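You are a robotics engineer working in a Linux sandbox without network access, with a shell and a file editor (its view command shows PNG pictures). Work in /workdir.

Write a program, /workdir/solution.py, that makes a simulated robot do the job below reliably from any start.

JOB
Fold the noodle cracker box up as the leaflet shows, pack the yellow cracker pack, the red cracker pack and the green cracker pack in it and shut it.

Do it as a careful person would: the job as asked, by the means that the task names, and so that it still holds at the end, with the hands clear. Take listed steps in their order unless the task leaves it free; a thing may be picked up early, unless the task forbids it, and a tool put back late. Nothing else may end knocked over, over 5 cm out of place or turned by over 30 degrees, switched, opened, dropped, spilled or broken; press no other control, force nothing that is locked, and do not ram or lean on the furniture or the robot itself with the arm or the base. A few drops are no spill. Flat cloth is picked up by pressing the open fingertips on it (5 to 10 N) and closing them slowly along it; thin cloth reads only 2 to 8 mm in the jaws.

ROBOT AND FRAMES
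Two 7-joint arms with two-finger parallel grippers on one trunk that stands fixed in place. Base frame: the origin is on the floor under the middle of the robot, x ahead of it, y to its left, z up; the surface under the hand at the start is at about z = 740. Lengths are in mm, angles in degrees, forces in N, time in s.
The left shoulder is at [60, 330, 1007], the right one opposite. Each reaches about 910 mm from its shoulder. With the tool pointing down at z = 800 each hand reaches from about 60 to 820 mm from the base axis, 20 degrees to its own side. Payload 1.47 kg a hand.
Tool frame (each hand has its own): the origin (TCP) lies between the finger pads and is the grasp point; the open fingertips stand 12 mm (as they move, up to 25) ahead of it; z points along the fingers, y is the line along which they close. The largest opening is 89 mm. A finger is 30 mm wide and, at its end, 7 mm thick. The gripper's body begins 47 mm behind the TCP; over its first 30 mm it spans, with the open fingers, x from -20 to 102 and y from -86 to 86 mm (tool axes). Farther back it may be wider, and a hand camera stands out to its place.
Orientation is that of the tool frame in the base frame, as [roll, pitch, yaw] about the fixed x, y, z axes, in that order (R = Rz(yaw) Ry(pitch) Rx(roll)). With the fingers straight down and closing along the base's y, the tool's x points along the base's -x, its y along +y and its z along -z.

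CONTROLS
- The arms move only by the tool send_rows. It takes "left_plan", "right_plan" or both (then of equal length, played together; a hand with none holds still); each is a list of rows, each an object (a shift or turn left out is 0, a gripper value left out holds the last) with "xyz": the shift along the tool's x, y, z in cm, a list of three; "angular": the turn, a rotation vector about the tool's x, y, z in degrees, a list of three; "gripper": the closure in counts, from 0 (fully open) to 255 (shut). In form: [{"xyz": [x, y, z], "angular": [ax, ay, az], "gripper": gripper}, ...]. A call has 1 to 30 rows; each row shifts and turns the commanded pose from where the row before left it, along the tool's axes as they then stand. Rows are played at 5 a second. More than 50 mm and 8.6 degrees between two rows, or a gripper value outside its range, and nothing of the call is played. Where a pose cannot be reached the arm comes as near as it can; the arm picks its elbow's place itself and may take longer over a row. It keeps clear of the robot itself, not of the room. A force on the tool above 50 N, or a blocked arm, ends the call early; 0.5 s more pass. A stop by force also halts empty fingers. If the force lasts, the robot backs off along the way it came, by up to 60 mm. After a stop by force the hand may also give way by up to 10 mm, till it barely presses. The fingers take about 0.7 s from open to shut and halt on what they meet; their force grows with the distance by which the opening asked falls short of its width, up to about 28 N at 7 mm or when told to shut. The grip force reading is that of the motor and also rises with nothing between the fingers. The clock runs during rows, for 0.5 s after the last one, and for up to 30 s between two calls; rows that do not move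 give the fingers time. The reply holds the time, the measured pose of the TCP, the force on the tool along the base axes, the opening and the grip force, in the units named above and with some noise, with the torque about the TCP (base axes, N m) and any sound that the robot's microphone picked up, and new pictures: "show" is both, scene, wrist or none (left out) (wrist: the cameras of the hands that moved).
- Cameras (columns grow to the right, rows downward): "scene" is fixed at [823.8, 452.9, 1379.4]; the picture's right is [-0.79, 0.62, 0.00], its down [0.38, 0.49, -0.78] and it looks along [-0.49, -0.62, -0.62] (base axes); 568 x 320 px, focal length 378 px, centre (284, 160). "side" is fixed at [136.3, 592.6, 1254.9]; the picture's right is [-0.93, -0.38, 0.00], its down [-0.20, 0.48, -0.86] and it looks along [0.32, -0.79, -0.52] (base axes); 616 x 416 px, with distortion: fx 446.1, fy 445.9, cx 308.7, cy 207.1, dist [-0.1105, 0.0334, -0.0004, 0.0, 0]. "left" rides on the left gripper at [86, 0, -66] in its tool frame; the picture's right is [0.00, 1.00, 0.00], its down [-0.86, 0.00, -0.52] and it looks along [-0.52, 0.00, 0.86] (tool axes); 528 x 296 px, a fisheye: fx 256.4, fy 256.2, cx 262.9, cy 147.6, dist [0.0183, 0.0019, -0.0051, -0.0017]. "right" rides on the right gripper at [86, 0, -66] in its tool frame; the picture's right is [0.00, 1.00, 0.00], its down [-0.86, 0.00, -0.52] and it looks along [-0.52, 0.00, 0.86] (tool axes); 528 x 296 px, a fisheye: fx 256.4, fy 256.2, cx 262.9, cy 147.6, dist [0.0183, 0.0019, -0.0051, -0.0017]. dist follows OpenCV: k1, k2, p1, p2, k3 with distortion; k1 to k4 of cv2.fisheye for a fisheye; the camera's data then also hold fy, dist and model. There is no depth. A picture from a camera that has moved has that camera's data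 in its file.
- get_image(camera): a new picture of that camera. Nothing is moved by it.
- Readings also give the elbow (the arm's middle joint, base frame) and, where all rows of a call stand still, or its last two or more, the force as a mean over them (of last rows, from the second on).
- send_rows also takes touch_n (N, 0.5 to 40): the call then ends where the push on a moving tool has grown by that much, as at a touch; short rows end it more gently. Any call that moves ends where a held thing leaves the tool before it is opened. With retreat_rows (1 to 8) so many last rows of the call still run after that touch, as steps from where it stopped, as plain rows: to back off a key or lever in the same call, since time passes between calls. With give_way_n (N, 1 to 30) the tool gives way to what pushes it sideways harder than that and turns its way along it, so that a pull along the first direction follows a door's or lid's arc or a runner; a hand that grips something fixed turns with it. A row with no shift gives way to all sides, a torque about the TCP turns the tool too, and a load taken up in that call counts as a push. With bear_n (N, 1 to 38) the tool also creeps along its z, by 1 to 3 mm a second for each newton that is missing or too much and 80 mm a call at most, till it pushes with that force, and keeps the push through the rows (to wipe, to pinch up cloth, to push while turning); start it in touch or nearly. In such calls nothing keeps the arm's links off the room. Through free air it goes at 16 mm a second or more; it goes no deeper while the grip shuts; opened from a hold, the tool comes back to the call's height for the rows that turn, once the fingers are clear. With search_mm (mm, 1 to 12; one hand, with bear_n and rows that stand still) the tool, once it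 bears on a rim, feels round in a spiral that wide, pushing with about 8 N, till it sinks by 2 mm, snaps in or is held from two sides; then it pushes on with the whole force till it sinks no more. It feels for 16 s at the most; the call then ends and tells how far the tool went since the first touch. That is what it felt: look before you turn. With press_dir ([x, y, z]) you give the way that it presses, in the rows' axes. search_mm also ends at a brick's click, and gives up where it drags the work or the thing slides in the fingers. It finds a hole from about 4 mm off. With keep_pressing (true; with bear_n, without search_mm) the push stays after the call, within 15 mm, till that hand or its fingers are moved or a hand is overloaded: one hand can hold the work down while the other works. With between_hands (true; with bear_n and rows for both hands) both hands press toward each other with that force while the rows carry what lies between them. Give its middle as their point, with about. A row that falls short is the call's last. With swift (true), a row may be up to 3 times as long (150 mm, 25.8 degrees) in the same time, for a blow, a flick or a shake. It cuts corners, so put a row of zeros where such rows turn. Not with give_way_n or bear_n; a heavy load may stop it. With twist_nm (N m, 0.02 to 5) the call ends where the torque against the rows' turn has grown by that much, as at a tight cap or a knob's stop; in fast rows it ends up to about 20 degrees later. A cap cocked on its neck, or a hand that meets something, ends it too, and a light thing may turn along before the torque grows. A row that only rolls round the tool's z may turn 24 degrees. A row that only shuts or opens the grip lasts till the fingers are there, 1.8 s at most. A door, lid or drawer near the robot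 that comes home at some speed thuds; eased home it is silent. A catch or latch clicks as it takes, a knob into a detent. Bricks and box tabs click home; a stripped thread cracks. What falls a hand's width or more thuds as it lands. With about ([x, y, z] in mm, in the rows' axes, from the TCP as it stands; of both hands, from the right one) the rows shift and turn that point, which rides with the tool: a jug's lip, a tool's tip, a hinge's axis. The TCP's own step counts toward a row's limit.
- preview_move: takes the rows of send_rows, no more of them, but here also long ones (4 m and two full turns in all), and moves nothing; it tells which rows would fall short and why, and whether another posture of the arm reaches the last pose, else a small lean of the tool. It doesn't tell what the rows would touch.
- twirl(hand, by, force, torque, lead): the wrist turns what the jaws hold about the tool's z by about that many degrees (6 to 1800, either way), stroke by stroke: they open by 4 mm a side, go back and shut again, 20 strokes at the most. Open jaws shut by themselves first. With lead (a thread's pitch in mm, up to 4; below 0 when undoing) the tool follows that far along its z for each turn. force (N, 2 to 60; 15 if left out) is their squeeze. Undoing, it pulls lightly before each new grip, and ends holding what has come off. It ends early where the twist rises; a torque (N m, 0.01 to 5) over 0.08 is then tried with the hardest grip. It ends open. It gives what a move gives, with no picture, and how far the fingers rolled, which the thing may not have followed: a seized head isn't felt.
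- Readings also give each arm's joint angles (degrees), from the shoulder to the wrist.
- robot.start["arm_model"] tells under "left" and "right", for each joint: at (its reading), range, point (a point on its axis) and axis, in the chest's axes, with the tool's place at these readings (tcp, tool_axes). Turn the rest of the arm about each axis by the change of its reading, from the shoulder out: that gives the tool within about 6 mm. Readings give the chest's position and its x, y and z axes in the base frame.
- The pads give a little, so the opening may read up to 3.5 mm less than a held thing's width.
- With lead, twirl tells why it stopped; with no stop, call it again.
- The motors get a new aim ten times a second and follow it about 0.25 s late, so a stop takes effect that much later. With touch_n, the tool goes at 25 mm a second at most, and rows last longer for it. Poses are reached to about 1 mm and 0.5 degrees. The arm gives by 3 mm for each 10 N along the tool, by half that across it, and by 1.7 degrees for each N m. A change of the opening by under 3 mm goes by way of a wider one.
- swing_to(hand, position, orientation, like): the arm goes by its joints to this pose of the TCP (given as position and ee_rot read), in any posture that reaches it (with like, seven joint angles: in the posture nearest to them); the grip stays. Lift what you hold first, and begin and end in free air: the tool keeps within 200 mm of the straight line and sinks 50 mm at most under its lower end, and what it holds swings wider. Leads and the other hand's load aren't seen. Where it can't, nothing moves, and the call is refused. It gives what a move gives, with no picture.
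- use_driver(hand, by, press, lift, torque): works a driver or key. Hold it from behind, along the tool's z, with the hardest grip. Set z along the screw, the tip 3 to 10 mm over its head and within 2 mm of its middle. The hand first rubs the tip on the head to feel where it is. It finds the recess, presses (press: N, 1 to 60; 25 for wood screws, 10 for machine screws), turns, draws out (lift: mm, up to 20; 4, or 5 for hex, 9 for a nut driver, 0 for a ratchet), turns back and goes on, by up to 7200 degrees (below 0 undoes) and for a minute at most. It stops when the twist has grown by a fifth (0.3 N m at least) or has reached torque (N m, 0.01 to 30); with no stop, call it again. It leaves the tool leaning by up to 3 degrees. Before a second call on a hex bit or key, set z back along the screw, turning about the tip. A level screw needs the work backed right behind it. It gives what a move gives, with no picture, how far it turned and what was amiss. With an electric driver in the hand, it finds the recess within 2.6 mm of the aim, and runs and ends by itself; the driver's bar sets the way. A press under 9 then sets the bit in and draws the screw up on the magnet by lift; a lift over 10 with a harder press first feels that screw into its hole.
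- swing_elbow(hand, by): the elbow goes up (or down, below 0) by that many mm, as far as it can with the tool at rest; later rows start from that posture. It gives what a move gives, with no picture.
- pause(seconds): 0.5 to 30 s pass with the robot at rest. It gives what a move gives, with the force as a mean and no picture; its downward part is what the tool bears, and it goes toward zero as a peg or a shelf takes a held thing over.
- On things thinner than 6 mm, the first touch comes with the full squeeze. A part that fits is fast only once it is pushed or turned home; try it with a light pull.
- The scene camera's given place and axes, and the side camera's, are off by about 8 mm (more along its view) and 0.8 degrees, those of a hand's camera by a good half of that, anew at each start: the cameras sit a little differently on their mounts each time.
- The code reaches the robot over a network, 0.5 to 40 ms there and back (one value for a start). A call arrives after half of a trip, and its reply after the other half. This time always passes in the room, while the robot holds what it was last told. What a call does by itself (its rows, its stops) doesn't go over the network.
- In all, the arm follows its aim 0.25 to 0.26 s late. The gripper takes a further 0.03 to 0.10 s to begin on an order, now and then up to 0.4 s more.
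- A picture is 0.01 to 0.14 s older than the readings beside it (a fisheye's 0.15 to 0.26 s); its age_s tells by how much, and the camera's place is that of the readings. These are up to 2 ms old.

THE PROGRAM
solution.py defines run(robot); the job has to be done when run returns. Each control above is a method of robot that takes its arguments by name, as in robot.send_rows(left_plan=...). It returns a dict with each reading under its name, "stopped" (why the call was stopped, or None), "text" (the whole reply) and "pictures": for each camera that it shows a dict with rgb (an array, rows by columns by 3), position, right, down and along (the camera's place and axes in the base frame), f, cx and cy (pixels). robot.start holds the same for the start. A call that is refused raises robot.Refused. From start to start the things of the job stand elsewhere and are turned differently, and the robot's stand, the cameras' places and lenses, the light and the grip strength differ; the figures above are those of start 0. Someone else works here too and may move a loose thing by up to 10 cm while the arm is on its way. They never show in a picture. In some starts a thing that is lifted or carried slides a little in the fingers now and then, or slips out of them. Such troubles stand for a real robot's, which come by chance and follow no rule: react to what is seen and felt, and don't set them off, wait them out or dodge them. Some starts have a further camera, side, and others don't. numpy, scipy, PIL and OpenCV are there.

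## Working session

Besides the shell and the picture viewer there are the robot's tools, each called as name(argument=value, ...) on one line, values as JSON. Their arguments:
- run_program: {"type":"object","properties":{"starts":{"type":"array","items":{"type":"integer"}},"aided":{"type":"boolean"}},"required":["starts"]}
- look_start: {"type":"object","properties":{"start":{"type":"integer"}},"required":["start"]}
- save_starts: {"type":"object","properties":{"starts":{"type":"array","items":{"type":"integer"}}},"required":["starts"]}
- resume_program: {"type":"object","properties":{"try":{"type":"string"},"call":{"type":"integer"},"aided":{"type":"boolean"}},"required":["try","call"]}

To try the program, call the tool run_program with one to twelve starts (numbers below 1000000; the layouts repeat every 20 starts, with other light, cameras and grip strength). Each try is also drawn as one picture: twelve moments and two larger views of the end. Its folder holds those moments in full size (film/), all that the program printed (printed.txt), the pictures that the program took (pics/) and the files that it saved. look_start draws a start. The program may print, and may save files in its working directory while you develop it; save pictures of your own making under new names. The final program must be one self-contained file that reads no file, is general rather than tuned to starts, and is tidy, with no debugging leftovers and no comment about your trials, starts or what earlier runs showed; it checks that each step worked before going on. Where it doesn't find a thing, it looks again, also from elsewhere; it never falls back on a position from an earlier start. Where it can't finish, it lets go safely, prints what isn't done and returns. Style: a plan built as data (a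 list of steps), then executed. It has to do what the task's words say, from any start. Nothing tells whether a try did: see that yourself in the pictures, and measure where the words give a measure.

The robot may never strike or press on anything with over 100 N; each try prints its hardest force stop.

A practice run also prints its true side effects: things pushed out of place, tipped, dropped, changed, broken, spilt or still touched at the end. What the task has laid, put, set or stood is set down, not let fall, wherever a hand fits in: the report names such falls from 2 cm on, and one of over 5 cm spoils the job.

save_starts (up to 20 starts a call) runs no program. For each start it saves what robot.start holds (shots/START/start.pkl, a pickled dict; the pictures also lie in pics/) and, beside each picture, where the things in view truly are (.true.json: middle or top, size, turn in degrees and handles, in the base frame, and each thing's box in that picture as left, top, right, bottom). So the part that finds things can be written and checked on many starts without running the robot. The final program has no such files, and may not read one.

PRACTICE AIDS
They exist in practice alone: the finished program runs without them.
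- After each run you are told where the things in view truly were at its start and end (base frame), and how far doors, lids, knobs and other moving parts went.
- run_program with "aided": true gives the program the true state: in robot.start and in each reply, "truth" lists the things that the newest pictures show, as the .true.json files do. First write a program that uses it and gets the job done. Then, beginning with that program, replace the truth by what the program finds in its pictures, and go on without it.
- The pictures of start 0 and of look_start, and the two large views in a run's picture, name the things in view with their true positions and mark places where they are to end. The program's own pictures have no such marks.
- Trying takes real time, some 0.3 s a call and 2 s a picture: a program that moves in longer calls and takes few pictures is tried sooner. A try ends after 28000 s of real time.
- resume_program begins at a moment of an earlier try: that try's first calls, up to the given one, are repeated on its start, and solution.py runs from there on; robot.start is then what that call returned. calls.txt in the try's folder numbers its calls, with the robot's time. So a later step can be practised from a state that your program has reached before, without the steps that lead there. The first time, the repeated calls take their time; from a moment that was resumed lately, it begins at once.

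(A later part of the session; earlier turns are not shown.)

```bash
cd /workdir && cat src/a*.py src/b_model.py src/g_plan.py
```

```text
"""Fold a FEFCO 0426 box from its flat blank, pack three cracker packs and shut it.

Lengths are in mm, angles in degrees, forces in N.  Most places are given in
the box frame: origin under the middle of the floor panel, on the table; Y
toward the front wall, X toward the far side wall, Z up.
"""
import re
from collections import namedtuple

import cv2
import numpy as np
from scipy.spatial.transform import Rotation


class Trouble(Exception):
    """A step did not work."""


# --------------------------------------------------------------- geometry

def vec(*values):
    return np.array(values, float)


X, Y, Z = np.eye(3)


def unit(v):
    return v / np.maximum(np.linalg.norm(v, axis=-1, keepdims=True), 1e-9)


def sin(a):
    return np.sin(np.radians(a))


def cos(a):
    return np.cos(np.radians(a))


def wrap(a, period=360):
    return (a + period / 2) % period - period / 2


def bearing(v):
    return np.degrees(np.arctan2(v[1], v[0]))


def turn(rotvec):
    return Rotation.from_rotvec(rotvec, degrees=True).as_matrix()


def rotvec(matrix):
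    return Rotation.from_matrix(matrix).as_rotvec(degrees=True)


def ori(camera, lean=(0, 0)):
    """Fingers down, the hand's camera toward this azimuth, its body leaning this way."""
    return turn([-lean[1], lean[0], 0]) @ turn(Z * camera) @ np.diag([1., -1, -1])


def azimuth_and_lean(axes):
    """The inverse of ori."""
    up = -axes[:, 2]
    lean = unit(up[:2]) * np.degrees(np.arccos(min(up[2], 1)))
    return bearing(turn([-lean[1], lean[0], 0]).T @ axes[:, 0]), lean


class Frame:
    """A place on the table with a heading."""

    def __init__(self, x, y, z, heading):
        self.origin, self.heading, self.axes = vec(x, y, z), heading, turn(Z * heading)

    def to_base(self, points):
        return self.origin + np.asarray(points, float) @ self.axes.T

    def from_base(self, points):
        return (np.asarray(points, float) - self.origin) @ self.axes

    def moved(self, dx, dy, dz, turned):
        return Frame(*(self.origin + (dx, dy, dz)), self.heading + turned)

    def gap(self, other):
        """How far a point of the box may lie from its place in the other frame."""
        turned = np.radians(abs(wrap(self.heading - other.heading)))
        return np.linalg.norm((self.origin - other.origin)[:2]) + 130 * turned


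# --------------------------------------------------------------- the box

CARD = 3.0                      # thickness of the board
SIDE_X, FRONT_Y = 101.5, 86.5   # the floor's creases
WALL = 48.3                     # height of the sides, the front and the back wall
TOP_Y, INNER_Y = 134.8, 141.9   # the creases of the wall top
INNER = 46.3                    # height of the inner wall, without its tabs
EAR_Y = 83.3                    # the creases of the ears
LID_X, LID_Y, FLAP_Y = 97.0, -134.8, -297.7
WING, FLAP = 40.4, 40.7
PACK, LABEL = vec(125, 52, 20), 29    # a pack, and the band round its middle
PACK_COLOURS = ('yellow', 'red', 'green')

Panel = namedtuple('Panel', 'parent crease out outline')


def strip(half_width, y0, y1):
    return [(-half_width, y0), (half_width, y0), (half_width, y1), (-half_width, y1)]


def make_panels():
    """Each panel of the flat blank: a point on its crease, the way out from it, its outline."""
    panels = {
        'floor': Panel(None, None, None, strip(SIDE_X, -FRONT_Y, FRONT_Y)),
        'front wall': Panel('floor', Y * FRONT_Y, Y, strip(SIDE_X, FRONT_Y, TOP_Y)),
        'wall top': Panel('front wall', Y * TOP_Y, Y, strip(98.8, TOP_Y, INNER_Y)),
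        'inner wall': Panel('wall top', Y * INNER_Y, Y,
                            [(-98.8, INNER_Y), (98.8, INNER_Y),
                             (96.2, INNER_Y + INNER), (-96.2, INNER_Y + INNER)]),
        'back wall': Panel('floor', -Y * FRONT_Y, -Y, strip(SIDE_X, LID_Y, -FRONT_Y)),
        'lid': Panel('back wall', Y * LID_Y, -Y, strip(LID_X, FLAP_Y, LID_Y)),
        'flap': Panel('lid', Y * FLAP_Y, -Y,
                      [(-93, FLAP_Y), (93, FLAP_Y), (82, FLAP_Y - FLAP), (-82, FLAP_Y - FLAP)]),
    }
    rim = SIDE_X + WALL
    wing = [(0, 6), (10.5, 9.5), (21, 18), (32.5, 33.5), (WING, 49.5), (WING, 142), (0, 157.3)]
    shapes = [
        ('side', 'floor', (SIDE_X, 0), (1, 0),
         [(SIDE_X, -EAR_Y), (rim, -EAR_Y), (rim, EAR_Y), (SIDE_X, EAR_Y)]),
        ('front ear', '{} side', (0, EAR_Y), (0, 1),
         [(105, EAR_Y), (rim, EAR_Y), (147, 126.5), (136.5, 143.2), (105, 143.2)]),
        ('back ear', '{} side', (0, -EAR_Y), (0, -1),
         [(105, -EAR_Y), (rim, -EAR_Y), (146.7, -122), (137.5, -139.3), (105, -139.3)]),
        ('wing', 'lid', (LID_X, 0), (1, 0), [(LID_X + d, LID_Y - s) for d, s in wing]),
    ]
    for which, sign in (('near', -1), ('far', 1)):
        for name, parent, crease, out, outline in shapes:
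            panels[f'{which} {name}'] = Panel(
                parent.format(which), vec(sign * crease[0], crease[1], 0),
                vec(sign * out[0], out[1], 0), [(sign * x, y) for x, y in outline])
    return panels


PANELS = make_panels()


def place_panels(folds):
    """Where each panel's middle plane lies in the box frame, as axes and offset."""
    placed = {}
    for name, panel in PANELS.items():
        if panel.parent is None:
            placed[name] = np.eye(3), Z * CARD / 2
        else:
            axes, offset = placed[panel.parent]
            fold = turn(np.cross(panel.out, Z) * folds[name])
            placed[name] = axes @ fold, offset + axes @ (panel.crease - fold @ panel.crease)
    return placed


def borders(name):
    """The straight borders of a panel: start, end and outward normal."""
    corners = np.array([(x, y, 0.) for x, y in PANELS[name].outline])
    starts, ends = corners, np.roll(corners, -1, axis=0)
    normals = unit(np.cross(ends - starts, Z))
    normals *= np.sign(np.sum(normals * (starts - corners.mean(0)), axis=1))[:, None]
    return starts, ends, normals


BORDERS = {name: borders(name) for name in PANELS}


def sample_borders(spacing):
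    """Points along all borders: panel number, place, outward normal, whether it is a cut edge."""
    rows = []
    for number, name in enumerate(PANELS):
        creases = [p for n, p in PANELS.items() if p.parent and name in (n, p.parent)]
        for start, end, normal in zip(*BORDERS[name]):
            cut = not any(abs(normal @ p.out) > 0.999 and abs((start - p.crease) @ p.out) < 0.1
                          for p in creases)
            count = max(1, int(np.linalg.norm(end - start) / spacing))
            rows += [(number, start + (end - start) * (i + 0.5) / count, normal, cut)
                     for i in range(count)]
    return [np.array(column) for column in zip(*rows)]


EDGE_SPACING = 6
EDGE_PANEL, EDGE_POINT, EDGE_NORMAL, EDGE_CUT = sample_borders(EDGE_SPACING)
EDGE_TANGENT = np.cross(Z, EDGE_NORMAL)


def board_depth(placed, eye, points):
    """How far along each ray from the eye through a point the board is first met (1: at it)."""
    nearest = np.full(len(points), np.inf)
    for name, (axes, offset) in placed.items():
        start, rays = (eye - offset) @ axes, (points - eye) @ axes
        corners, _, normals = BORDERS[name]
        normals = np.vstack([normals, Z, -Z])
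        limits = np.r_[np.sum(corners * normals[:-2], axis=1), CARD / 2, CARD / 2] - normals @ start
        rates = rays @ normals.T + 1e-9
        enters = np.where(rates < 0, limits / rates, 0).max(axis=1)
        leaves = np.where(rates > 0, limits / rates, np.inf).min(axis=1)
        nearest = np.where(enters < leaves, np.minimum(nearest, enters), nearest)
    return nearest


# --------------------------------------------------------------- the plan

PLAN = [
    ('find the blank and the packs', Job.survey),
    ('slide the blank to where both hands reach it', Job.place_blank),
    ('calibrate the hand cameras', Job.calibrate),
    ('fold up the near side', Job.fold_panel, 'near side'),
    ('fold up the far side', Job.fold_panel, 'far side'),
    ('turn in the far front ear', Job.fold_ear, 'far front ear'),
    ('turn in the near front ear', Job.fold_ear, 'near front ear'),
    ('crease the inner wall', Job.fold_panel, 'inner wall'),
    ('raise the front wall', Job.raise_front_wall),
    ('fold the inner wall over the ears and lock its tabs', Job.lock_front_wall),
    ('move the box to where both hands reach the lid', Job.make_room_for_lid),
    ('turn in the near back ear', Job.fold_ear, 'near back ear'),
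    ('turn in the far back ear', Job.fold_ear, 'far back ear'),
    ('crease the far wing', Job.fold_panel, 'far wing'),
    ('crease the near wing', Job.fold_panel, 'near wing'),
    ('crease the flap', Job.fold_panel, 'flap'),
    ('raise the back wall and the lid', Job.raise_back_wall),
    ('pack the yellow pack', Job.put_pack, 'yellow', -40),
    ('pack the red pack', Job.put_pack, 'red', 40),
    ('make room between them', Job.spread_packs, 'yellow', 'red'),
    ('pack the green pack', Job.put_pack, 'green', 0),
    ('draw the packs together', Job.arrange_packs, 'green', 'yellow', 'red'),
    ('move the box to where both hands reach the wings', Job.bring_box_forward),
    ('shut the lid with its wings and flap inside', Job.shut_lid),
    ('press the front wall firm', Job.firm_front_wall),
    ('see that the box has stayed shut', Job.see_shut),
]
ATTEMPTS = 4


def attempt(job, goal, action, *arguments):
    """Do one step; after a trouble, let go, find the box again and start the step anew."""
    for tries in range(ATTEMPTS):
        try:
            if tries and job.station:
                job.clear_hands()
                job.find_box('left', down(30, 80, 190, 0, 60), *job.loose & {'lid'})
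            if job.displaced(30):
                job.move_box()
            action(job, *arguments)
            return True
        except Trouble as trouble:
            print(f'Could not {goal}: {trouble}.')
    return False


def run(robot):
    job, steps = Job(robot), list(PLAN)
    while steps and attempt(job, *steps[0]):
        steps.pop(0)
    try:
        job.let_go()
    except Trouble as trouble:
        print(f'Could not raise the hands: {trouble}.')
    print('Not done: ' + '; '.join(step[0] for step in steps) if steps else 'The box is packed and shut.')
```

```bash
cd /workdir && cat src/d_arms.py src/e_hinge.py
```

```text
# --------------------------------------------------------------- the arms

HANDS = ('left', 'right')
OTHER = {'left': 'right', 'right': 'left'}
SHOULDER = {'left': vec(60, 330, 0), 'right': vec(60, -330, 0)}
TABLE = 740

Pose = namedtuple('Pose', 'tip axes width')     # tip: midway between the fingertips


def down(x, y, z, camera, width=0, lean=(0, 0)):
    return Pose(vec(x, y, z), ori(camera, lean), width)


def shifted(pose, shift):
    return pose._replace(tip=pose.tip + shift)


def at_height(pose, height):
    return pose._replace(tip=vec(*pose.tip[:2], height))


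def pad_pose(point, axes, width, facing):
    """The pose in which the finger whose pad faces this way ends at the point."""
    across = axes[:, 1] * np.sign(axes[:, 1] @ facing)
    return Pose(point + across * width / 2, axes, width)


def finger_length(width):
    """How far the fingertips stand ahead of the TCP."""
    return np.sqrt(55 ** 2 - (width / 2 - 8.5) ** 2) - 29.8


def tcp(pose):
    return pose.tip - pose.axes[:, 2] * finger_length(pose.width)


def outward(hand, pose):
    """The bearing of the wrist from the shoulder; the camera cannot turn through its opposite."""
    return bearing(pose.tip - pose.axes[:, 2] * 270 - SHOULDER[hand])


def coordinates(hand, pose):
    """A pose as numbers between which the hand can go straight."""
    camera, lean = azimuth_and_lean(pose.axes)
    middle = outward(hand, pose)
    return np.r_[pose.tip, middle + wrap(camera - middle), pose.width, lean]


def stretched(hand, pose):
    """The pose, leaned where a raised hand would swing the upper arm out behind the shoulder."""
    least = np.interp(pose.tip[2] - TABLE, (45, 60, 100, 180, 240), (212, 228, 260, 290, 300))
    wrist = (pose.tip - pose.axes[:, 2] * 270 - SHOULDER[hand]) * (1, 1, 0)
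    lean = np.degrees(max(least - np.linalg.norm(wrist), 0) / 270)
    return pose._replace(axes=turn(np.cross(Z, unit(wrist)) * lean) @ pose.axes)


def rows_at_once(goals):
    """How many rows to send in one call; long turns in the air are split, as they swing the elbows."""
    spins = np.cumsum([max(abs(rotvec(a[hand].axes.T @ b[hand].axes)[2]) * (b[hand].tip[2] > TABLE + 90)
                           for hand in b) for a, b in zip(goals, goals[1:])])
    return min(30, len(spins), int(np.searchsorted(spins, 60)) + 1)


def counts(width):
    """The gripper's closure for this opening."""
    return int(np.clip(round((88.7 - width) / 0.348), 0, 255))


def rows_through(poses, asked):
    """Rows from pose to pose, and the opening last asked for.

    The opening changes in steps, since a small change would go by way of a wider one.
    """
    rows = []
    for before, after in zip(poses, poses[1:]):
        rows.append({'xyz': (before.axes.T @ (tcp(after) - tcp(before)) / 10).tolist(),
                     'angular': rotvec(before.axes.T @ after.axes).tolist()})
        if abs(after.width - asked) > 3.2 and not 0.01 < abs(after.width - poses[-1].width) <= 3.2:
            asked = after.width
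            rows[-1]['gripper'] = counts(asked)
    return rows, asked


class Arms:
    """Moves the hands.  It takes and gives poses and forces in its frame, which is the box's."""

    def __init__(self, robot):
        self.robot, self.reply, self.heard = robot, robot.start, ''
        self.frame = Frame(0, 0, TABLE, 0)
        self.aim = {hand: self.measured(hand, self.width(hand)) for hand in HANDS}
        self.asked = dict.fromkeys(HANDS, np.inf)

    def call(self, control, **arguments):
        try:
            self.reply = getattr(self.robot, control)(**arguments)
        except self.robot.Refused as refusal:
            raise Trouble(f'the robot refused a move: {refusal}') from None
        self.heard += self.reply.get('heard') or ''

    def to_base(self, pose):
        return Pose(self.frame.to_base(pose.tip), self.frame.axes @ pose.axes, pose.width)

    def from_base(self, pose):
        return Pose(self.frame.from_base(pose.tip), self.frame.axes.T @ pose.axes, pose.width)

    def width(self, hand):
        return self.reply[f'{hand}_grip_width']

    def measured(self, hand, width):
        axes = Rotation.from_euler('xyz', self.reply[f'{hand}_ee_rot'], degrees=True).as_matrix()
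        return Pose(self.reply[f'{hand}_position'] + axes[:, 2] * finger_length(width), axes, width)

    def actual(self, hand):
        return self.from_base(self.measured(hand, self.width(hand)))

    def aimed(self, hand):
        return self.from_base(self.aim[hand])

    def force(self, hand):
        return self.reply.get(f'{hand}_mean force', self.reply[f'{hand}_wrist_force']) @ self.frame.axes

    def pressing(self, hand):
        return f'{hand}_still pressing with' in self.reply

    def resync(self, *hands):
        """Take the measured pose as the one from which the next rows start."""
        for hand in hands:
            self.aim[hand] = self.measured(hand, self.aim[hand].width)

    def catch_up(self, *hands):
        """Resync hands in free air, once they have caught up with their aim."""
        if any(np.linalg.norm(self.actual(hand).tip - self.aimed(hand).tip) > 3 for hand in hands):
            self.call('send_rows', **{f'{hand}_plan': [{}] for hand in hands})
        self.resync(*hands)

    def subdivide(self, goals, step, sweep):
        last, poses = self.aim, []
        for goal in goals:
            ends = {hand: (coordinates(hand, last[hand]), coordinates(hand, goal[hand])) for hand in goal}
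            rows = max(max(np.linalg.norm(b[:3] - a[:3]) / step,
                           (abs(b[3] - a[3]) + np.linalg.norm(b[5:] - a[5:])) / sweep)
                       for a, b in ends.values())
            count = max(1, int(np.ceil(rows - 1e-3)))
            for part in np.arange(1, count + 1) / count:
                between = {hand: a + (b - a) * part for hand, (a, b) in ends.items()}
                poses.append({hand: down(*c[:5], c[5:]) for hand, c in between.items()})
            last = goal
        return poses

    def move(self, ways, step=40, sweep=8, settle=0, touch=None, carrying=False):
        """Take each hand through its poses, all in step; False if a touch ended the move."""
        goals = [dict(zip(ways, map(self.to_base, poses))) for poses in zip(*ways.values())]
        goals += goals[-1:] * settle
        for _ in range(20):
            for _ in range(2):
                goals = self.subdivide([{hand: stretched(hand, goal[hand]) for hand in ways}
                                        for goal in goals], step, sweep)
            plans, count = {}, rows_at_once([self.aim] + goals)
            for hand in ways:
                plans[f'{hand}_plan'], self.asked[hand] = rows_through(
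                    [self.aim[hand]] + [goal[hand] for goal in goals[:count]], self.asked[hand])
            self.call('send_rows', **plans, **({'touch_n': touch} if touch else {}))
            stop = self.reply['stopped'] or ''
            row = re.search(r'row (\d+)', stop)
            played = min(int(row.group(1)), count) if row else count
            self.aim.update(goals[played - 1])
            short = any('out of reach' in key for key in self.reply)
            if stop or short:
                self.resync(*ways)
                self.asked.update(dict.fromkeys(ways, np.inf))
            if 'as was asked' in stop:
                return False
            if short or stop and (carrying or 'held thing' not in stop):
                raise Trouble(stop or 'a pose is out of reach')
            for hand in ways:
                if self.aim[hand].tip[2] > TABLE + 90:
                    self.raise_elbow(hand)
            goals = goals[played - bool(stop):]
            if not goals:
                return True
        raise Trouble('a move does not come to its end')

    def go(self, hand, *poses, **options):
        return self.move({hand: poses}, **options)

    def reach(self, hand, *poses, **options):
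        """Go through free air, and correct what the last pose is off by."""
        self.go(hand, *poses, settle=1, **options)
        self.catch_up(hand)
        self.go(hand, poses[-1])

    def rise(self, hand, height):
        pose = self.aimed(hand)
        if pose.tip[2] < height - 5:
            self.go(hand, at_height(pose, height))
            self.catch_up(hand)

    def travel(self, hand, goal, height, settle=0):
        """Rise to this height, cross over, and come down at the goal."""
        self.rise(hand, height)
        over = [at_height(goal, height)] if goal.tip[2] < height else []
        self.go(hand, *over, goal, settle=settle)
        self.catch_up(hand)

    def grip(self, hand, width, settle=2):
        self.go(hand, self.aimed(hand)._replace(width=width), settle=settle)

    def swing(self, hand, pose, joints):
        self.grip(hand, pose.width, settle=0)
        pose = self.to_base(pose)
        angles = Rotation.from_matrix(pose.axes).as_euler('xyz', degrees=True)
        self.call('swing_to', hand=hand, position=tcp(pose).tolist(), orientation=angles.tolist(),
                  like=joints)
        self.resync(hand)

    def raise_elbow(self, hand, leeway=60):
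        """Bring an elbow that has drifted sideways back over its arm, away from the walls."""
        across = outward(hand, self.aim[hand]) + 90 * np.sign(SHOULDER[hand][1])
        aside = (self.reply[f'{hand}_elbow'] - SHOULDER[hand]) @ vec(cos(across), sin(across), 0)
        if not -130 < aside < leeway:
            self.call('swing_elbow', hand=hand, by=300)

    def keep_pressing(self, hand, force):
        """Press straight down and stay so; the arm is drawn in by what the load bends it out."""
        pose = self.aim[hand]
        inward = -unit((pose.tip - SHOULDER[hand]) * (1, 1, 0))
        draw = {'xyz': (pose.axes.T @ inward * force * 0.0028).tolist()}
        self.call('send_rows', **{f'{hand}_plan': [{}] * 2 + [draw] * 5 + [{}] * 3},
                  bear_n=force, keep_pressing=True, press_dir=(-pose.axes[2]).tolist())
        self.resync(hand)

    def drag(self, hand, force, shift):
        """Bear on something with the fingertips and draw it along."""
        count = int(np.linalg.norm(shift) / 2) + 1
        step = {'xyz': (self.aimed(hand).axes.T @ shift / 10 / count).tolist()}
        self.call('send_rows', **{f'{hand}_plan': [{}] * 5 + [step] * count + [{}] * 2}, bear_n=force)
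        self.resync(hand)

    def pause(self, seconds):
        if seconds:
            self.call('pause', seconds=seconds)

    def view(self, hand, mount):
        """A picture from this hand's camera, with balls that cover what the hands hide."""
        picture = self.robot.get_image(camera=hand)['pictures'][hand]
        blobs = []
        for which in HANDS:
            pose = self.measured(which, self.width(which))
            balls = [((0, sign * (pose.width / 2 + y), -z), radius) for sign in (1, -1)
                     for y, z, radius in ((4, 8, 18), (8, 28, 22), (12, 55, 28))]
            balls.append(((0, 0, -98), 45))
            if which != hand:
                balls += [((86, 0, -103), 42), ((0, 0, -163), 65), ((0, 0, -243), 75), ((0, 0, -323), 90)]
            blobs += [(pose.tip + pose.axes @ centre, radius) for centre, radius in balls]
        return View(hand, picture, blobs, mount)

# --------------------------------------------------------------- lifting a flat panel

Hold = namedtuple('Hold', 'hand x y camera lean')
Lift = namedtuple('Lift', 'hold camera along length push overfold width seconds rest least')

FLOOR_HOLD = Hold('right', 15, -58, -90, (0, -12))

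# Board springs back to about half of its fold, so each panel is folded well past its place.
# The wings alone are left springy: their push on the sides is what keeps the lid shut.
# The pushes on the edge are those at the start and the top of the first lift, and in the second;
# a hard push makes the inner wall fold at its own crease, not at that of the wall top.
LIFTS = {
    'near side': Lift(Hold('left', 55, 68, 70, (10, 8)), -90, 33, WALL, (12, 12, 7), 157, 30, 5, 85, 72),
    'far side': Lift(Hold('right', -50, -5, -90, (-3, -14)), 90, 33, WALL, (12, 12, 7), 157, 30, 5, 85, 72),
    'inner wall': Lift(FLOOR_HOLD, 0, 0, INNER, (13, 21, 13), 150, 70, 1.5, 77, 55),
    'far wing': Lift(Hold('left', -30, -175, 80, (0, 12)), -90, -205, WING, (15, 15, 7), 106, 40, 0, 52, 42),
    'near wing': Lift(Hold('left', 30, -175, 80, (0, 12)), -90, -205, WING, (15, 15, 7), 106, 40, 0, 52, 42),
    'flap': Lift(Hold('left', 0, -185, 80, (0, 12)), 0, 0, FLAP, (15, 15, 7), 172, 40, 4, 100, 88),
}


class Hinge:
    """A crease that lies on the table, and the finger pad that folds the panel beyond it."""

    def __init__(self, arms, name):
        self.arms, self.lift, self.out = arms, LIFTS[name], PANELS[name].out
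        self.hand, self.length = OTHER[self.lift.hold.hand], self.lift.length
        self.point = PANELS[name].crease + abs(np.cross(Z, self.out)) * self.lift.along

    def pose(self, reach, height, width=70):
        axes = ori(self.lift.camera, 4.5 * self.out[:2])
        return pad_pose(self.point + self.out * reach + Z * height, axes, width, -self.out)

    def pad(self):
        """The reach and the height at which the end of the pad truly is."""
        pose = self.arms.actual(self.hand)
        end = pad_pose(pose.tip, pose.axes, pose.width, self.out).tip - self.point
        return end @ self.out, end[2]

    def push(self):
        return self.arms.force(self.hand) @ self.out

    def catch_edge(self, edge, height, force):
        """Push the pad against the panel's cut edge; gives the reach and the height aimed at."""
        arms, hand = self.arms, self.hand
        arms.reach(hand, self.pose(edge + 7, height + 25), self.pose(edge + 7, height + 2.7), step=25)
        arms.reach(hand, self.pose(edge + 5, height), step=3)
        sag = -0.25 * cos(outward(hand, arms.aim[hand]) - arms.frame.heading - bearing(self.out))
        reach, level = edge - 4, 2 * height - self.pad()[1] + 3 * sag
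        for _ in range(5):
            arms.go(hand, self.pose(reach, level), step=3)
            if self.push() > force - 2:
                break
            more = min(4, (force - self.push()) / 1.8)
            reach, level = reach - more, level + sag * more + np.clip(height - self.pad()[1], 0, 0.8)
        return reach, level

    def pry(self):
        """Break the crease: the pad lifts the edge by friction; gives the angle it falls back to."""
        length, reached = self.length, 0
        reach, level = self.catch_edge(length, 0.3, self.lift.push[0] + 1)
        bite, force = length - reach, self.push()
        for angles in ((3, 6), (10, 14, 18), (22, 26, 30), (35, 39, 44)):
            wanted = np.interp(angles[-1], (4, 24), self.lift.push[:2])
            more, way = np.clip((wanted - force) / 1.3, -2, 5), []
            for t in angles:
                bite += more / len(angles)
                sunk = max(bite - 4, 0) * 0.7 * sin(max(t - 14, 0))
                way.append(self.pose((length - bite) * cos(t), level + length * sin(t) - sunk))
            self.arms.go(self.hand, *way, step=5)
            if self.push() < 2.5:
                break
            reached = angles[-1]
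            force = self.arms.force(self.hand) @ (self.out * cos(reached) + Z * sin(reached))
        self.arms.go(self.hand, self.pose(length - 6, 36), self.pose(length + 10, 36))
        return max(0, reached / 2 - 7)

    def stand_up(self, angle):
        """Push the panel upright from this angle, with the end of the pad well under its edge."""
        length, bite = self.length, 0
        edge, level = length * cos(angle), max(1.5, length * sin(angle) - 12)
        if angle < 35:
            reach, level = self.catch_edge(edge + 2, level, self.lift.push[2])
            bite = (self.pad()[0] - reach) / cos(angle)
            self.point = self.point + self.out * np.clip(self.pad()[0] - edge, -8, 8)
        else:
            self.arms.reach(self.hand, self.pose(edge + 16, 75), self.pose(edge + 16, level), step=25)
        way = [self.pose((length - bite) * cos(t) + 1.5 * sin(t),
                         min(level + (length - 0.5 * bite) * (sin(t) - sin(angle)), length - 11))
               for t in (17, 25, 33, 42, 52, 63, 75, 88) if t > min(angle + 4, 80)]
        self.arms.go(self.hand, *way, step=6)
        if angle < 35 and self.push() < 2:
            raise Trouble('the panel slipped off the finger')

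    def fold_over(self):
        """Press the upright panel over, keep it there, and let it come back."""
        arms, hand, lift = self.arms, self.hand, self.lift

        def on_face(t, deeper=0):
            radius = self.length - 9
            return self.pose(radius * cos(t) + 1.5 * sin(t),
                             1.5 + radius * sin(t) - 1.5 * cos(t) - deeper, lift.width)

        way = [on_face(t) for t in (110, 125, 140) if t < lift.overfold - 5]
        if way:
            arms.go(hand, *way, step=6)
        arms.go(hand, on_face(lift.overfold), step=3 if way else 6)
        deeper = 0
        for _ in range(2 if lift.seconds else 0):
            lag = self.pad()[1] - 1.5 - (self.length - 9) * sin(lift.overfold) + 1.5 * cos(lift.overfold)
            if lag < 1 or arms.force(hand)[2] > 22:
                break
            deeper += min(lag, 5)
            arms.go(hand, on_face(lift.overfold, deeper), step=2)
        arms.pause(lift.seconds)
        height = self.length - 7
        arms.go(hand, *way[::-2], self.pose(0, height, 50), self.pose(30, height, 60), step=15)

    def lean_out(self):
        """Draw a side out a little with the inner finger, so that its ears swing clear of the floor."""
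        self.arms.go(self.hand, self.pose(54, self.length - 7, 60), step=15)
        self.arms.go(self.hand, self.pose(63.5, self.length - 7, 60), step=4, settle=1)

    def leave(self):
        self.arms.go(self.hand, self.pose(33, self.length - 7, 60), self.pose(35, 75, 60), step=15)
```

```bash
cd /workdir && sed -n 1,400p src/f_job.py
```

```text
# --------------------------------------------------------------- the job

# Places of the middle of the box at which both hands reach what they have to: x, heading.
WORK_X, WORK_HEADING = 385, 5
SHUTTING_PLACE = (372, 58)
PACK_Y, PACK_PITCH = -2, 55     # where the packs are to lie in the box

SURVEY = {
    'left': (down(300, 210, 310, 180), [27, -41, 0, 134, 0, 87, -153]),
    'right': (down(290, -200, 310, 180), [29, -42, 0, 135, 0, 87, -150]),
}
PACK_LOOKOUTS = [(300, 210, 310, 180), (430, 130, 290, 180), (420, 150, 290, 0), (440, 0, 290, -90)]
BLANK_LOOKOUTS = [(290, -200, 310, 180), (380, -260, 300, 180), (400, -300, 300, -90)]
CALIBRATION = {
    'right': [(0, -120, 190, 90), (50, -110, 190, 0), (10, -170, 170, -70), (-60, -150, 210, -140)],
    'left': [(-80, 30, 210, -170), (-30, 20, 200, -90), (30, 50, 170, 0), (-30, 60, 170, 80)],
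}
TOP_LOOKOUT = down(-90, 10, 170, 170, 88)
LID_LOOKOUT = down(-70, -110, 240, 160, 88)
OPEN_LID = {'back wall': 33, 'lid': 21, 'near wing': 52, 'far wing': 52}
LOCKED_FRONT = {'near side': 90.5, 'far side': 90, 'near front ear': 90, 'far front ear': 90,
                'front wall': 89.5, 'wall top': 79, 'inner wall': 100}


def check(condition, complaint):
    if not condition:
        raise Trouble(complaint)


def side_of(name):
    return -1 if name.startswith('near') else 1


def front_pad(y, z, lean, width):
    """The left hand astride the front wall, the end of its outer pad at y and z."""
    return pad_pose(vec(40, y, z), ori(0, (0, lean)), width, -Y)


def on_lid(back_wall, lid, along, inside):
    """The point so far along the lid and so far off its inner face, at these folds."""
    slope = back_wall + lid
    return vec(0, -FRONT_Y - WALL * cos(back_wall) - along * cos(slope) + inside * sin(slope),
               CARD / 2 + WALL * sin(back_wall) + along * sin(slope) + inside * cos(slope))


class Job:
    """What is known of the box and the packs, and the steps that work on them."""

    def __init__(self, robot):
        self.arms = Arms(robot)
        self.mounts = dict.fromkeys(HANDS)
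        self.folds = dict.fromkeys(PANELS, 0.0)
        self.seen = self.folds  # the folds as the last picture showed them
        self.loose = set()      # the folds that may change by themselves
        self.station = None     # where the box ought to be
        self.holding = None     # how a hand holds the box now
        self.locked = False
        self.headroom = 100
        self.packs = {}
        self.board = [BOARD_COLOUR] * 10    # the board's colours as the left camera has shown them

    # ---- looking

    def view(self, hand):
        """A picture; the left camera, which looks for the packs, has its colours balanced on the blank."""
        view = self.arms.view(hand, self.mounts[hand])
        if hand == 'left':
            if not any(self.folds.values()):
                self.board.extend(board_colours(view, self.arms.frame))
            view.gains = BOARD_COLOUR / np.median(self.board, axis=0)
        return view

    def in_base(self, x, y, height, camera):
        return self.arms.from_base(down(x, y, self.arms.frame.origin[2] + height, camera))

    def find_box(self, hand, lookout, *unsure):
        """Find the box anew, and the folds it is unsure of; a surprise is looked at from higher up."""
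        self.loose.update(unsure)
        seen = None
        for higher in (0, 50, 100):
            self.arms.travel(hand, shifted(lookout, Z * higher), self.headroom, settle=1)
            fit = measure_box(self.view(hand), self.arms.frame, self.folds, sorted(self.loose), unsure)
            if fit.share < (0.5 if higher == 100 and not seen else 0.6) or fit.count < 40:
                continue
            moved, self.arms.frame, seen = fit.frame.gap(self.arms.frame), fit.frame, fit.folds
            if moved < 16 and all(abs(seen[name] - self.folds[name]) < 16 for name in unsure):
                break
        check(seen, 'the box is not to be seen')
        self.seen = seen
        self.folds.update({fold: seen[fold] for name in unsure for fold in other_folds(name)[0]})

    def look(self, hand, lookout, *unsure):
        self.find_box(hand, lookout, *unsure)
        check(not self.displaced(45), 'the box has been moved')

    def displaced(self, limit):
        """Whether the box is off its station; once the lid is down it may stay where it is."""
        return self.station and self.slope() < 110 and self.arms.frame.gap(self.station) > limit

    def check_fold(self, name, least):
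        check(self.folds[name] >= least, f'the {name} stands at {self.folds[name]:.0f} degrees only')

    def slope(self):
        return self.folds['back wall'] + self.folds['lid']

    def search_packs(self, colours):
        """Look over the whole table, from one lookout after the other."""
        missing = list(colours)
        for lookout in PACK_LOOKOUTS:
            self.arms.travel('left', self.in_base(*lookout), 250, settle=1)
            view = self.view('left')
            for colour in list(missing):
                place = find_pack(view, colour, vec(450, 80, self.arms.frame.origin[2]), 330)
                if place:
                    self.packs[colour] = place
                    missing.remove(colour)
            if not missing:
                return
        raise Trouble(f'the {missing[0]} pack is not to be seen')

    def see_pack(self, view, colour, reach):
        """Find a pack anew at or near its last place, on the table or in the box."""
        place, share = fit_pack(view, colour, self.packs[colour])
        if share < 0.85:
            place = find_pack(view, colour, self.packs[colour].origin, reach) or (share > 0.68 and place)
        if place:
            floor = CARD * self.in_box(place) - self.arms.frame.from_base(place.origin)[2]
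            self.packs[colour] = fit_pack(view, colour, place.moved(0, 0, floor, 0))[0]
        return bool(place)

    def in_box(self, pack):
        return np.all(abs(self.arms.frame.from_base(pack.origin)[:2]) < (SIDE_X, FRONT_Y))

    # ---- holding

    def withdraw(self, hand):
        """Open a hand that pinches and raise it; False if the arm cannot rise from there."""
        arms = self.arms
        if 1.5 < arms.width(hand) < 26 and arms.aimed(hand).tip[2] < self.headroom:
            arms.grip(hand, 28)
        try:
            arms.rise(hand, arms.aimed(hand).tip[2] + 30 * arms.pressing(hand))
            arms.rise(hand, self.headroom)
        except Trouble:
            return False
        return True

    def let_go(self):
        """Raise both hands clear of the box; one that is hemmed in goes toward its shoulder first."""
        arms, self.holding = self.arms, None
        for hand in [hand for hand in ('right', 'left') if not self.withdraw(hand)]:
            if not self.withdraw(hand):
                pose = arms.aimed(hand)
                home = unit((arms.frame.from_base(SHOULDER[hand]) - pose.tip) * (1, 1, 0))
                arms.go(hand, shifted(pose, 50 * home))
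                check(self.withdraw(hand), f'the {hand} hand cannot rise')

    def lower(self, hand, pose, complaint, touch=8):
        """Go down to the pose, unless the fingers meet something on the way."""
        arms = self.arms
        check(arms.go(hand, pose, touch=touch) or arms.actual(hand).tip[2] < pose.tip[2] + 2.5, complaint)

    def clear_hands(self):
        """Take the hands apart, and only then turn them."""
        self.let_go()
        ways = {}
        for hand, x, y, camera in (('left', 0, 130, 0), ('right', -20, -220, -90)):
            cameras = azimuth_and_lean(self.arms.aimed(hand).axes)[0], camera
            ways[hand] = [down(x, y, max(150, self.headroom), c) for c in cameras]
        self.arms.move(ways)
        self.arms.catch_up(*HANDS)

    def hold_down(self, hold, lookout, *unsure):
        """Have one hand press the board to the table while the other looks from its lookout."""
        arms, hand = self.arms, hold.hand
        if self.holding != hold or not arms.pressing(hand):
            self.clear_hands()
            arms.travel(OTHER[hand], lookout, self.headroom)
            pose = down(hold.x, hold.y, 0, hold.camera, 0, hold.lean)
            pose = at_height(pose, CARD + 5 + abs(pose.axes[2, :2]) @ (14.5, 5))
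            arms.travel(hand, at_height(pose, 65), self.headroom)
            self.lower(hand, pose, 'something is in the way of the holding hand')
            arms.reach(hand, pose)
            arms.keep_pressing(hand, 24)
            self.holding = hold
        self.look(OTHER[hand], lookout, *unsure)
        check(arms.pressing(hand) and np.linalg.norm(arms.actual(hand).tip[:2] - hold[1:3]) < 16,
              'the holding hand is not in its place')

    def pinch_front(self, x=0, lean=0):
        """Have the left hand hold the box by its finished front wall."""
        if self.holding == x:
            return
        self.clear_hands()
        self.find_box('left', down(x + 30, 110, 135, 0, 30))
        pose = down(x, 83, 27 if self.headroom > 200 else 18, 0, 28, (lean, 0))
        self.arms.reach('left', at_height(pose, 62))
        self.lower('left', pose, 'the fingers do not fit over the front wall')
        self.arms.grip('left', 6.5, settle=3)
        self.arms.resync('left')
        check(7.3 < self.arms.width('left') < 15, 'the front wall is not in the fingers')
        self.holding = x

    def pinch_side(self):
        """Have the left hand hold the box by its near side, which stands."""
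        self.clear_hands()
        pose = down(-SIDE_X, 20, 22, 90, 44)
        self.arms.travel('left', at_height(pose, 62), self.headroom)
        self.lower('left', pose, 'the fingers do not fit over the side')
        self.arms.grip('left', 0, settle=3)
        check(self.arms.width('left') > 1.5, 'the side is not in the fingers')

    # ---- moving the box

    def move_box(self):
        """Bring the box to its station."""
        for _ in range(3):
            if self.arms.frame.gap(self.station) < 12:
                return
            if self.locked:
                self.pinch_front()
                self.carry_box()
            elif self.folds['near side'] > 60:
                self.pinch_side()
                self.carry_box()
            else:
                self.slide_blank()
        check(self.arms.frame.gap(self.station) < 25, 'the box cannot be brought to its place')

    def slide_blank(self):
        """Catch the flat blank by two notches in its outline, and slide it along the table.

        The right hand feels for the table.  The left one hovers: its notch may lie beyond the edge.
        """
        arms, heights = self.arms, dict.fromkeys(HANDS, 3.0)

        def notches(gap, lift=0):
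            return {'left': [down(-113 - gap, 149.7 + gap, heights['left'] + lift, 0)],
                    'right': [down(127 + 2 * gap, -154.2 - gap, heights['right'] + lift, 126.6)]}

        self.let_go()
        arms.move(notches(10, self.headroom))
        arms.move(notches(10, 5), step=25, settle=1)
        arms.catch_up(*HANDS)
        for _ in range(8):
            arms.move(notches(10), step=2)
            missing, table = 4 - arms.force('right')[2], arms.actual('right').tip[2]
            above = arms.actual('left').tip[2] - table - 0.2 - max(arms.force('left')[2] - 1, 0) / 2.2
            if missing < 1.5 and abs(above) < 0.6:
                break
            heights['right'] -= missing / 2.2
            heights['left'] -= above + missing / 2.2 * (missing > 3)
            check(max(arms.force(hand)[2] for hand in HANDS) < 14, 'a finger stands on the blank')
        check(missing < 1.5 and abs(table) < 2, 'the fingertips do not find the table')
        arms.move(notches(-1.5), step=4)
        start = arms.frame
        shift, turned = self.station.origin - start.origin, wrap(self.station.heading - start.heading)
        ways = {hand: [] for hand in HANDS}
        for part in np.linspace(0, 1, 7)[1:]:
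            arms.frame = start.moved(*shift[:2] * part, 0, turned * part)
            for hand, (pose,) in notches(-1.5).items():
                ways[hand].append(arms.to_base(pose))
        arms.move({hand: map(arms.from_base, way) for hand, way in ways.items()}, step=10, sweep=2.5)
        arms.move(notches(1, 4), step=4)
        arms.move(notches(1, self.headroom))
        arms.catch_up(*HANDS)
        arms.travel('left', down(0, 130, 150, 0), self.headroom)
        self.find_box('right', down(0, -120, 190, 90))

    def carry_box(self):
        """Take the box to its station with the left hand, which pinches a wall."""
        pose, self.arms.frame = self.arms.aimed('left'), Frame(
            *self.station.origin[:2], self.arms.frame.origin[2], self.station.heading)
        self.arms.go('left', pose, step=15, sweep=3)
        self.let_go()
        self.find_box('left', down(30, 110, 135, 0, 30))

    def free_y(self, front):
        """How far to the left the box may stand with this much room before the packs."""
        axes = Frame(WORK_X, 0, 0, WORK_HEADING)
        rim = [(x, y, 0) for x in np.linspace(-62, 62, 9) for y in (-26, 26)]
        points = axes.from_base(np.vstack([pack.to_base(rim) for pack in self.packs.values()]))
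        return min(points[abs(points[:, 0]) < 125, 1], default=1000) - front

    def set_station(self, x, y):
        self.station = Frame(x, y, self.arms.frame.origin[2], WORK_HEADING)
        self.move_box()

    # ---- the steps

    def find_blank(self):
        self.arms.frame = Frame(0, 0, TABLE, 0)
        for hand, (pose, joints) in SURVEY.items():
            self.arms.swing(hand, pose, joints)
        for lookout in BLANK_LOOKOUTS:
            self.arms.travel('right', self.in_base(*lookout), 250, settle=1)
            view = self.view('right')
            frame = search_box(view, Frame(430, -180, TABLE, 0), self.folds, 240, range(0, 360, 6))
            fit = measure_box(view, frame, self.folds, (), ())
            if fit.share > 0.5 and fit.count > 100:
                self.arms.frame = Frame(*fit.frame.origin, wrap(fit.frame.heading))
                return
        raise Trouble('the blank is not to be seen')

    def survey(self):
        self.find_blank()
        self.search_packs(PACK_COLOURS)

    def place_blank(self):
        self.set_station(WORK_X, np.clip(self.free_y(226), -240, -100))

    def calibrate(self):
        """The flat blank, seen from several sides, tells how each camera sits on its hand."""
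        views = []
        self.arms.travel('left', down(0, 130, 150, 0), self.headroom)
        for hand, lookouts in CALIBRATION.items():
            for lookout in lookouts:
                self.arms.travel(hand, down(*lookout), self.headroom, settle=1)
                views.append(self.view(hand))
            self.clear_hands()
        mounts = dict.fromkeys(HANDS)
        fit = fit_box(views, self.arms.frame, self.folds, {}, mounts, (14, 9, 6, 4, 2.5, 2.5, 2))
        check(fit.share > 0.75, 'the pictures of the blank do not agree')
        self.mounts, self.arms.frame = mounts, fit.frame

    def fold_panel(self, name):
        """Lift a panel that lies on the table, and crease it."""
        lift, hinge = LIFTS[name], Hinge(self.arms, name)
        lookout = down(*(hinge.point + hinge.out * 25)[:2], 125, lift.camera, 70)
        self.hold_down(lift.hold, lookout, *self.loose & {name})
        angle = self.folds[name] if self.folds[name] > 20 else 0
        for tries in range(4):
            if angle > 6:
                break
            check(tries < 3, f'the {name} does not come up')
            self.folds[name] = angle = hinge.pry()
            self.hold_down(lift.hold, lookout)
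        self.loose.add(name)
        hinge.stand_up(angle)
        hinge.fold_over()
        ears = [ear for ear, panel in PANELS.items() if panel.parent == name]
        if ears:
            hinge.lean_out()
        hinge.leave()
        self.folds[name] = lift.rest
        self.folds.update(dict.fromkeys(ears, -35))
        self.loose.update(ears)
        self.look(hinge.hand, lookout, name)
        self.check_fold(name, lift.least)

    def fold_ear(self, name):
        """One finger backs the side wall while the other sweeps the ear round and squeezes it."""
        sign, end = side_of(name), PANELS[name].out
        hand, lookout = 'left' if end[1] > 0 else 'right', down(sign * 105, end[1] * 140, 125, 0, 60)
        if hand == 'left':
            self.hold_down(FLOOR_HOLD, lookout)
        else:
            self.pinch_front()
            self.look(hand, lookout)
        side, backing = PANELS[name].parent, vec(sign * SIDE_X, 0, CARD / 2) + end * (EAR_Y - 25)

        def pose(angle, width, height, gap=0, upright=False):
            wall, tilt = (91, 0) if upright else (np.clip(self.folds[side], 80, 92), 4)
            up, inward = vec(sign * cos(wall), 0, sin(wall)), vec(-sign * sin(wall), 0, cos(wall))
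            pad = backing - inward * (2 + gap + 15 * cos(angle) + 9 * max(-sin(angle), 0)) + up * height
            across = end * cos(angle) + (inward * cos(tilt) + up * sin(tilt)) * sin(angle)
            return Pose(pad + across * width / 2,
                        ori(sign * end[1] * angle, (sign * (90 - wall + tilt), 0)), width)

        self.arms.reach(hand, pose(-50, 58, 85, 7), pose(-50, 58, 60, 7))
        self.loose.add(name)
        swept = self.arms.go(hand, pose(-50, 58, 12, 7), pose(-25, 56, 10, 4), pose(0, 57, 8),
                             pose(20, 58, 8), pose(45, 56, 8), pose(70, 44, 14), step=12, touch=8)
        check(swept, f'the {name} jams')
        self.arms.go(hand, pose(90, 14, 20, -1, True), step=12, settle=3)
        self.arms.go(hand, pose(90, 18, 40, 1, True), pose(90, 18, 85, 1, True), step=20)
        self.folds.update({name: 88, side: max(self.folds[side], 89)})
        self.look(hand, lookout, name)
        self.check_fold(name, 72)

    def raise_front_wall(self):
        """Pull the front wall up by the inner wall, which stands on it like a handle."""
        lookout = down(20, 150, 125, 0, 60)
        self.hold_down(FLOOR_HOLD, lookout)

        def pose(angle, width):
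            lean, radius = angle / 3, INNER_Y - FRONT_Y
            return down(0, FRONT_Y + radius * cos(angle) - 18 * sin(lean),
                        CARD / 2 + radius * sin(angle) + 18 * cos(lean), 0, width, (0, -lean))

        self.arms.reach('left', down(0, 150, 75, 0, 60), down(0, 148, 19.5, 0, 60), step=20)
        self.arms.go('left', pose(0, 30), pose(0, 0), step=4, settle=2)
        check(self.arms.width('left') > 1.5, 'the inner wall is not in the fingers')
        self.arms.go('left', *[pose(angle, 0) for angle in (10, 20, 30, 40, 50, 60, 45, 30)],
                     pose(30, 70), step=8, settle=2)
        self.folds.update({'front wall': 24, 'inner wall': 67})
        self.look('left', lookout, 'front wall')
        self.check_fold('front wall', 12)
```

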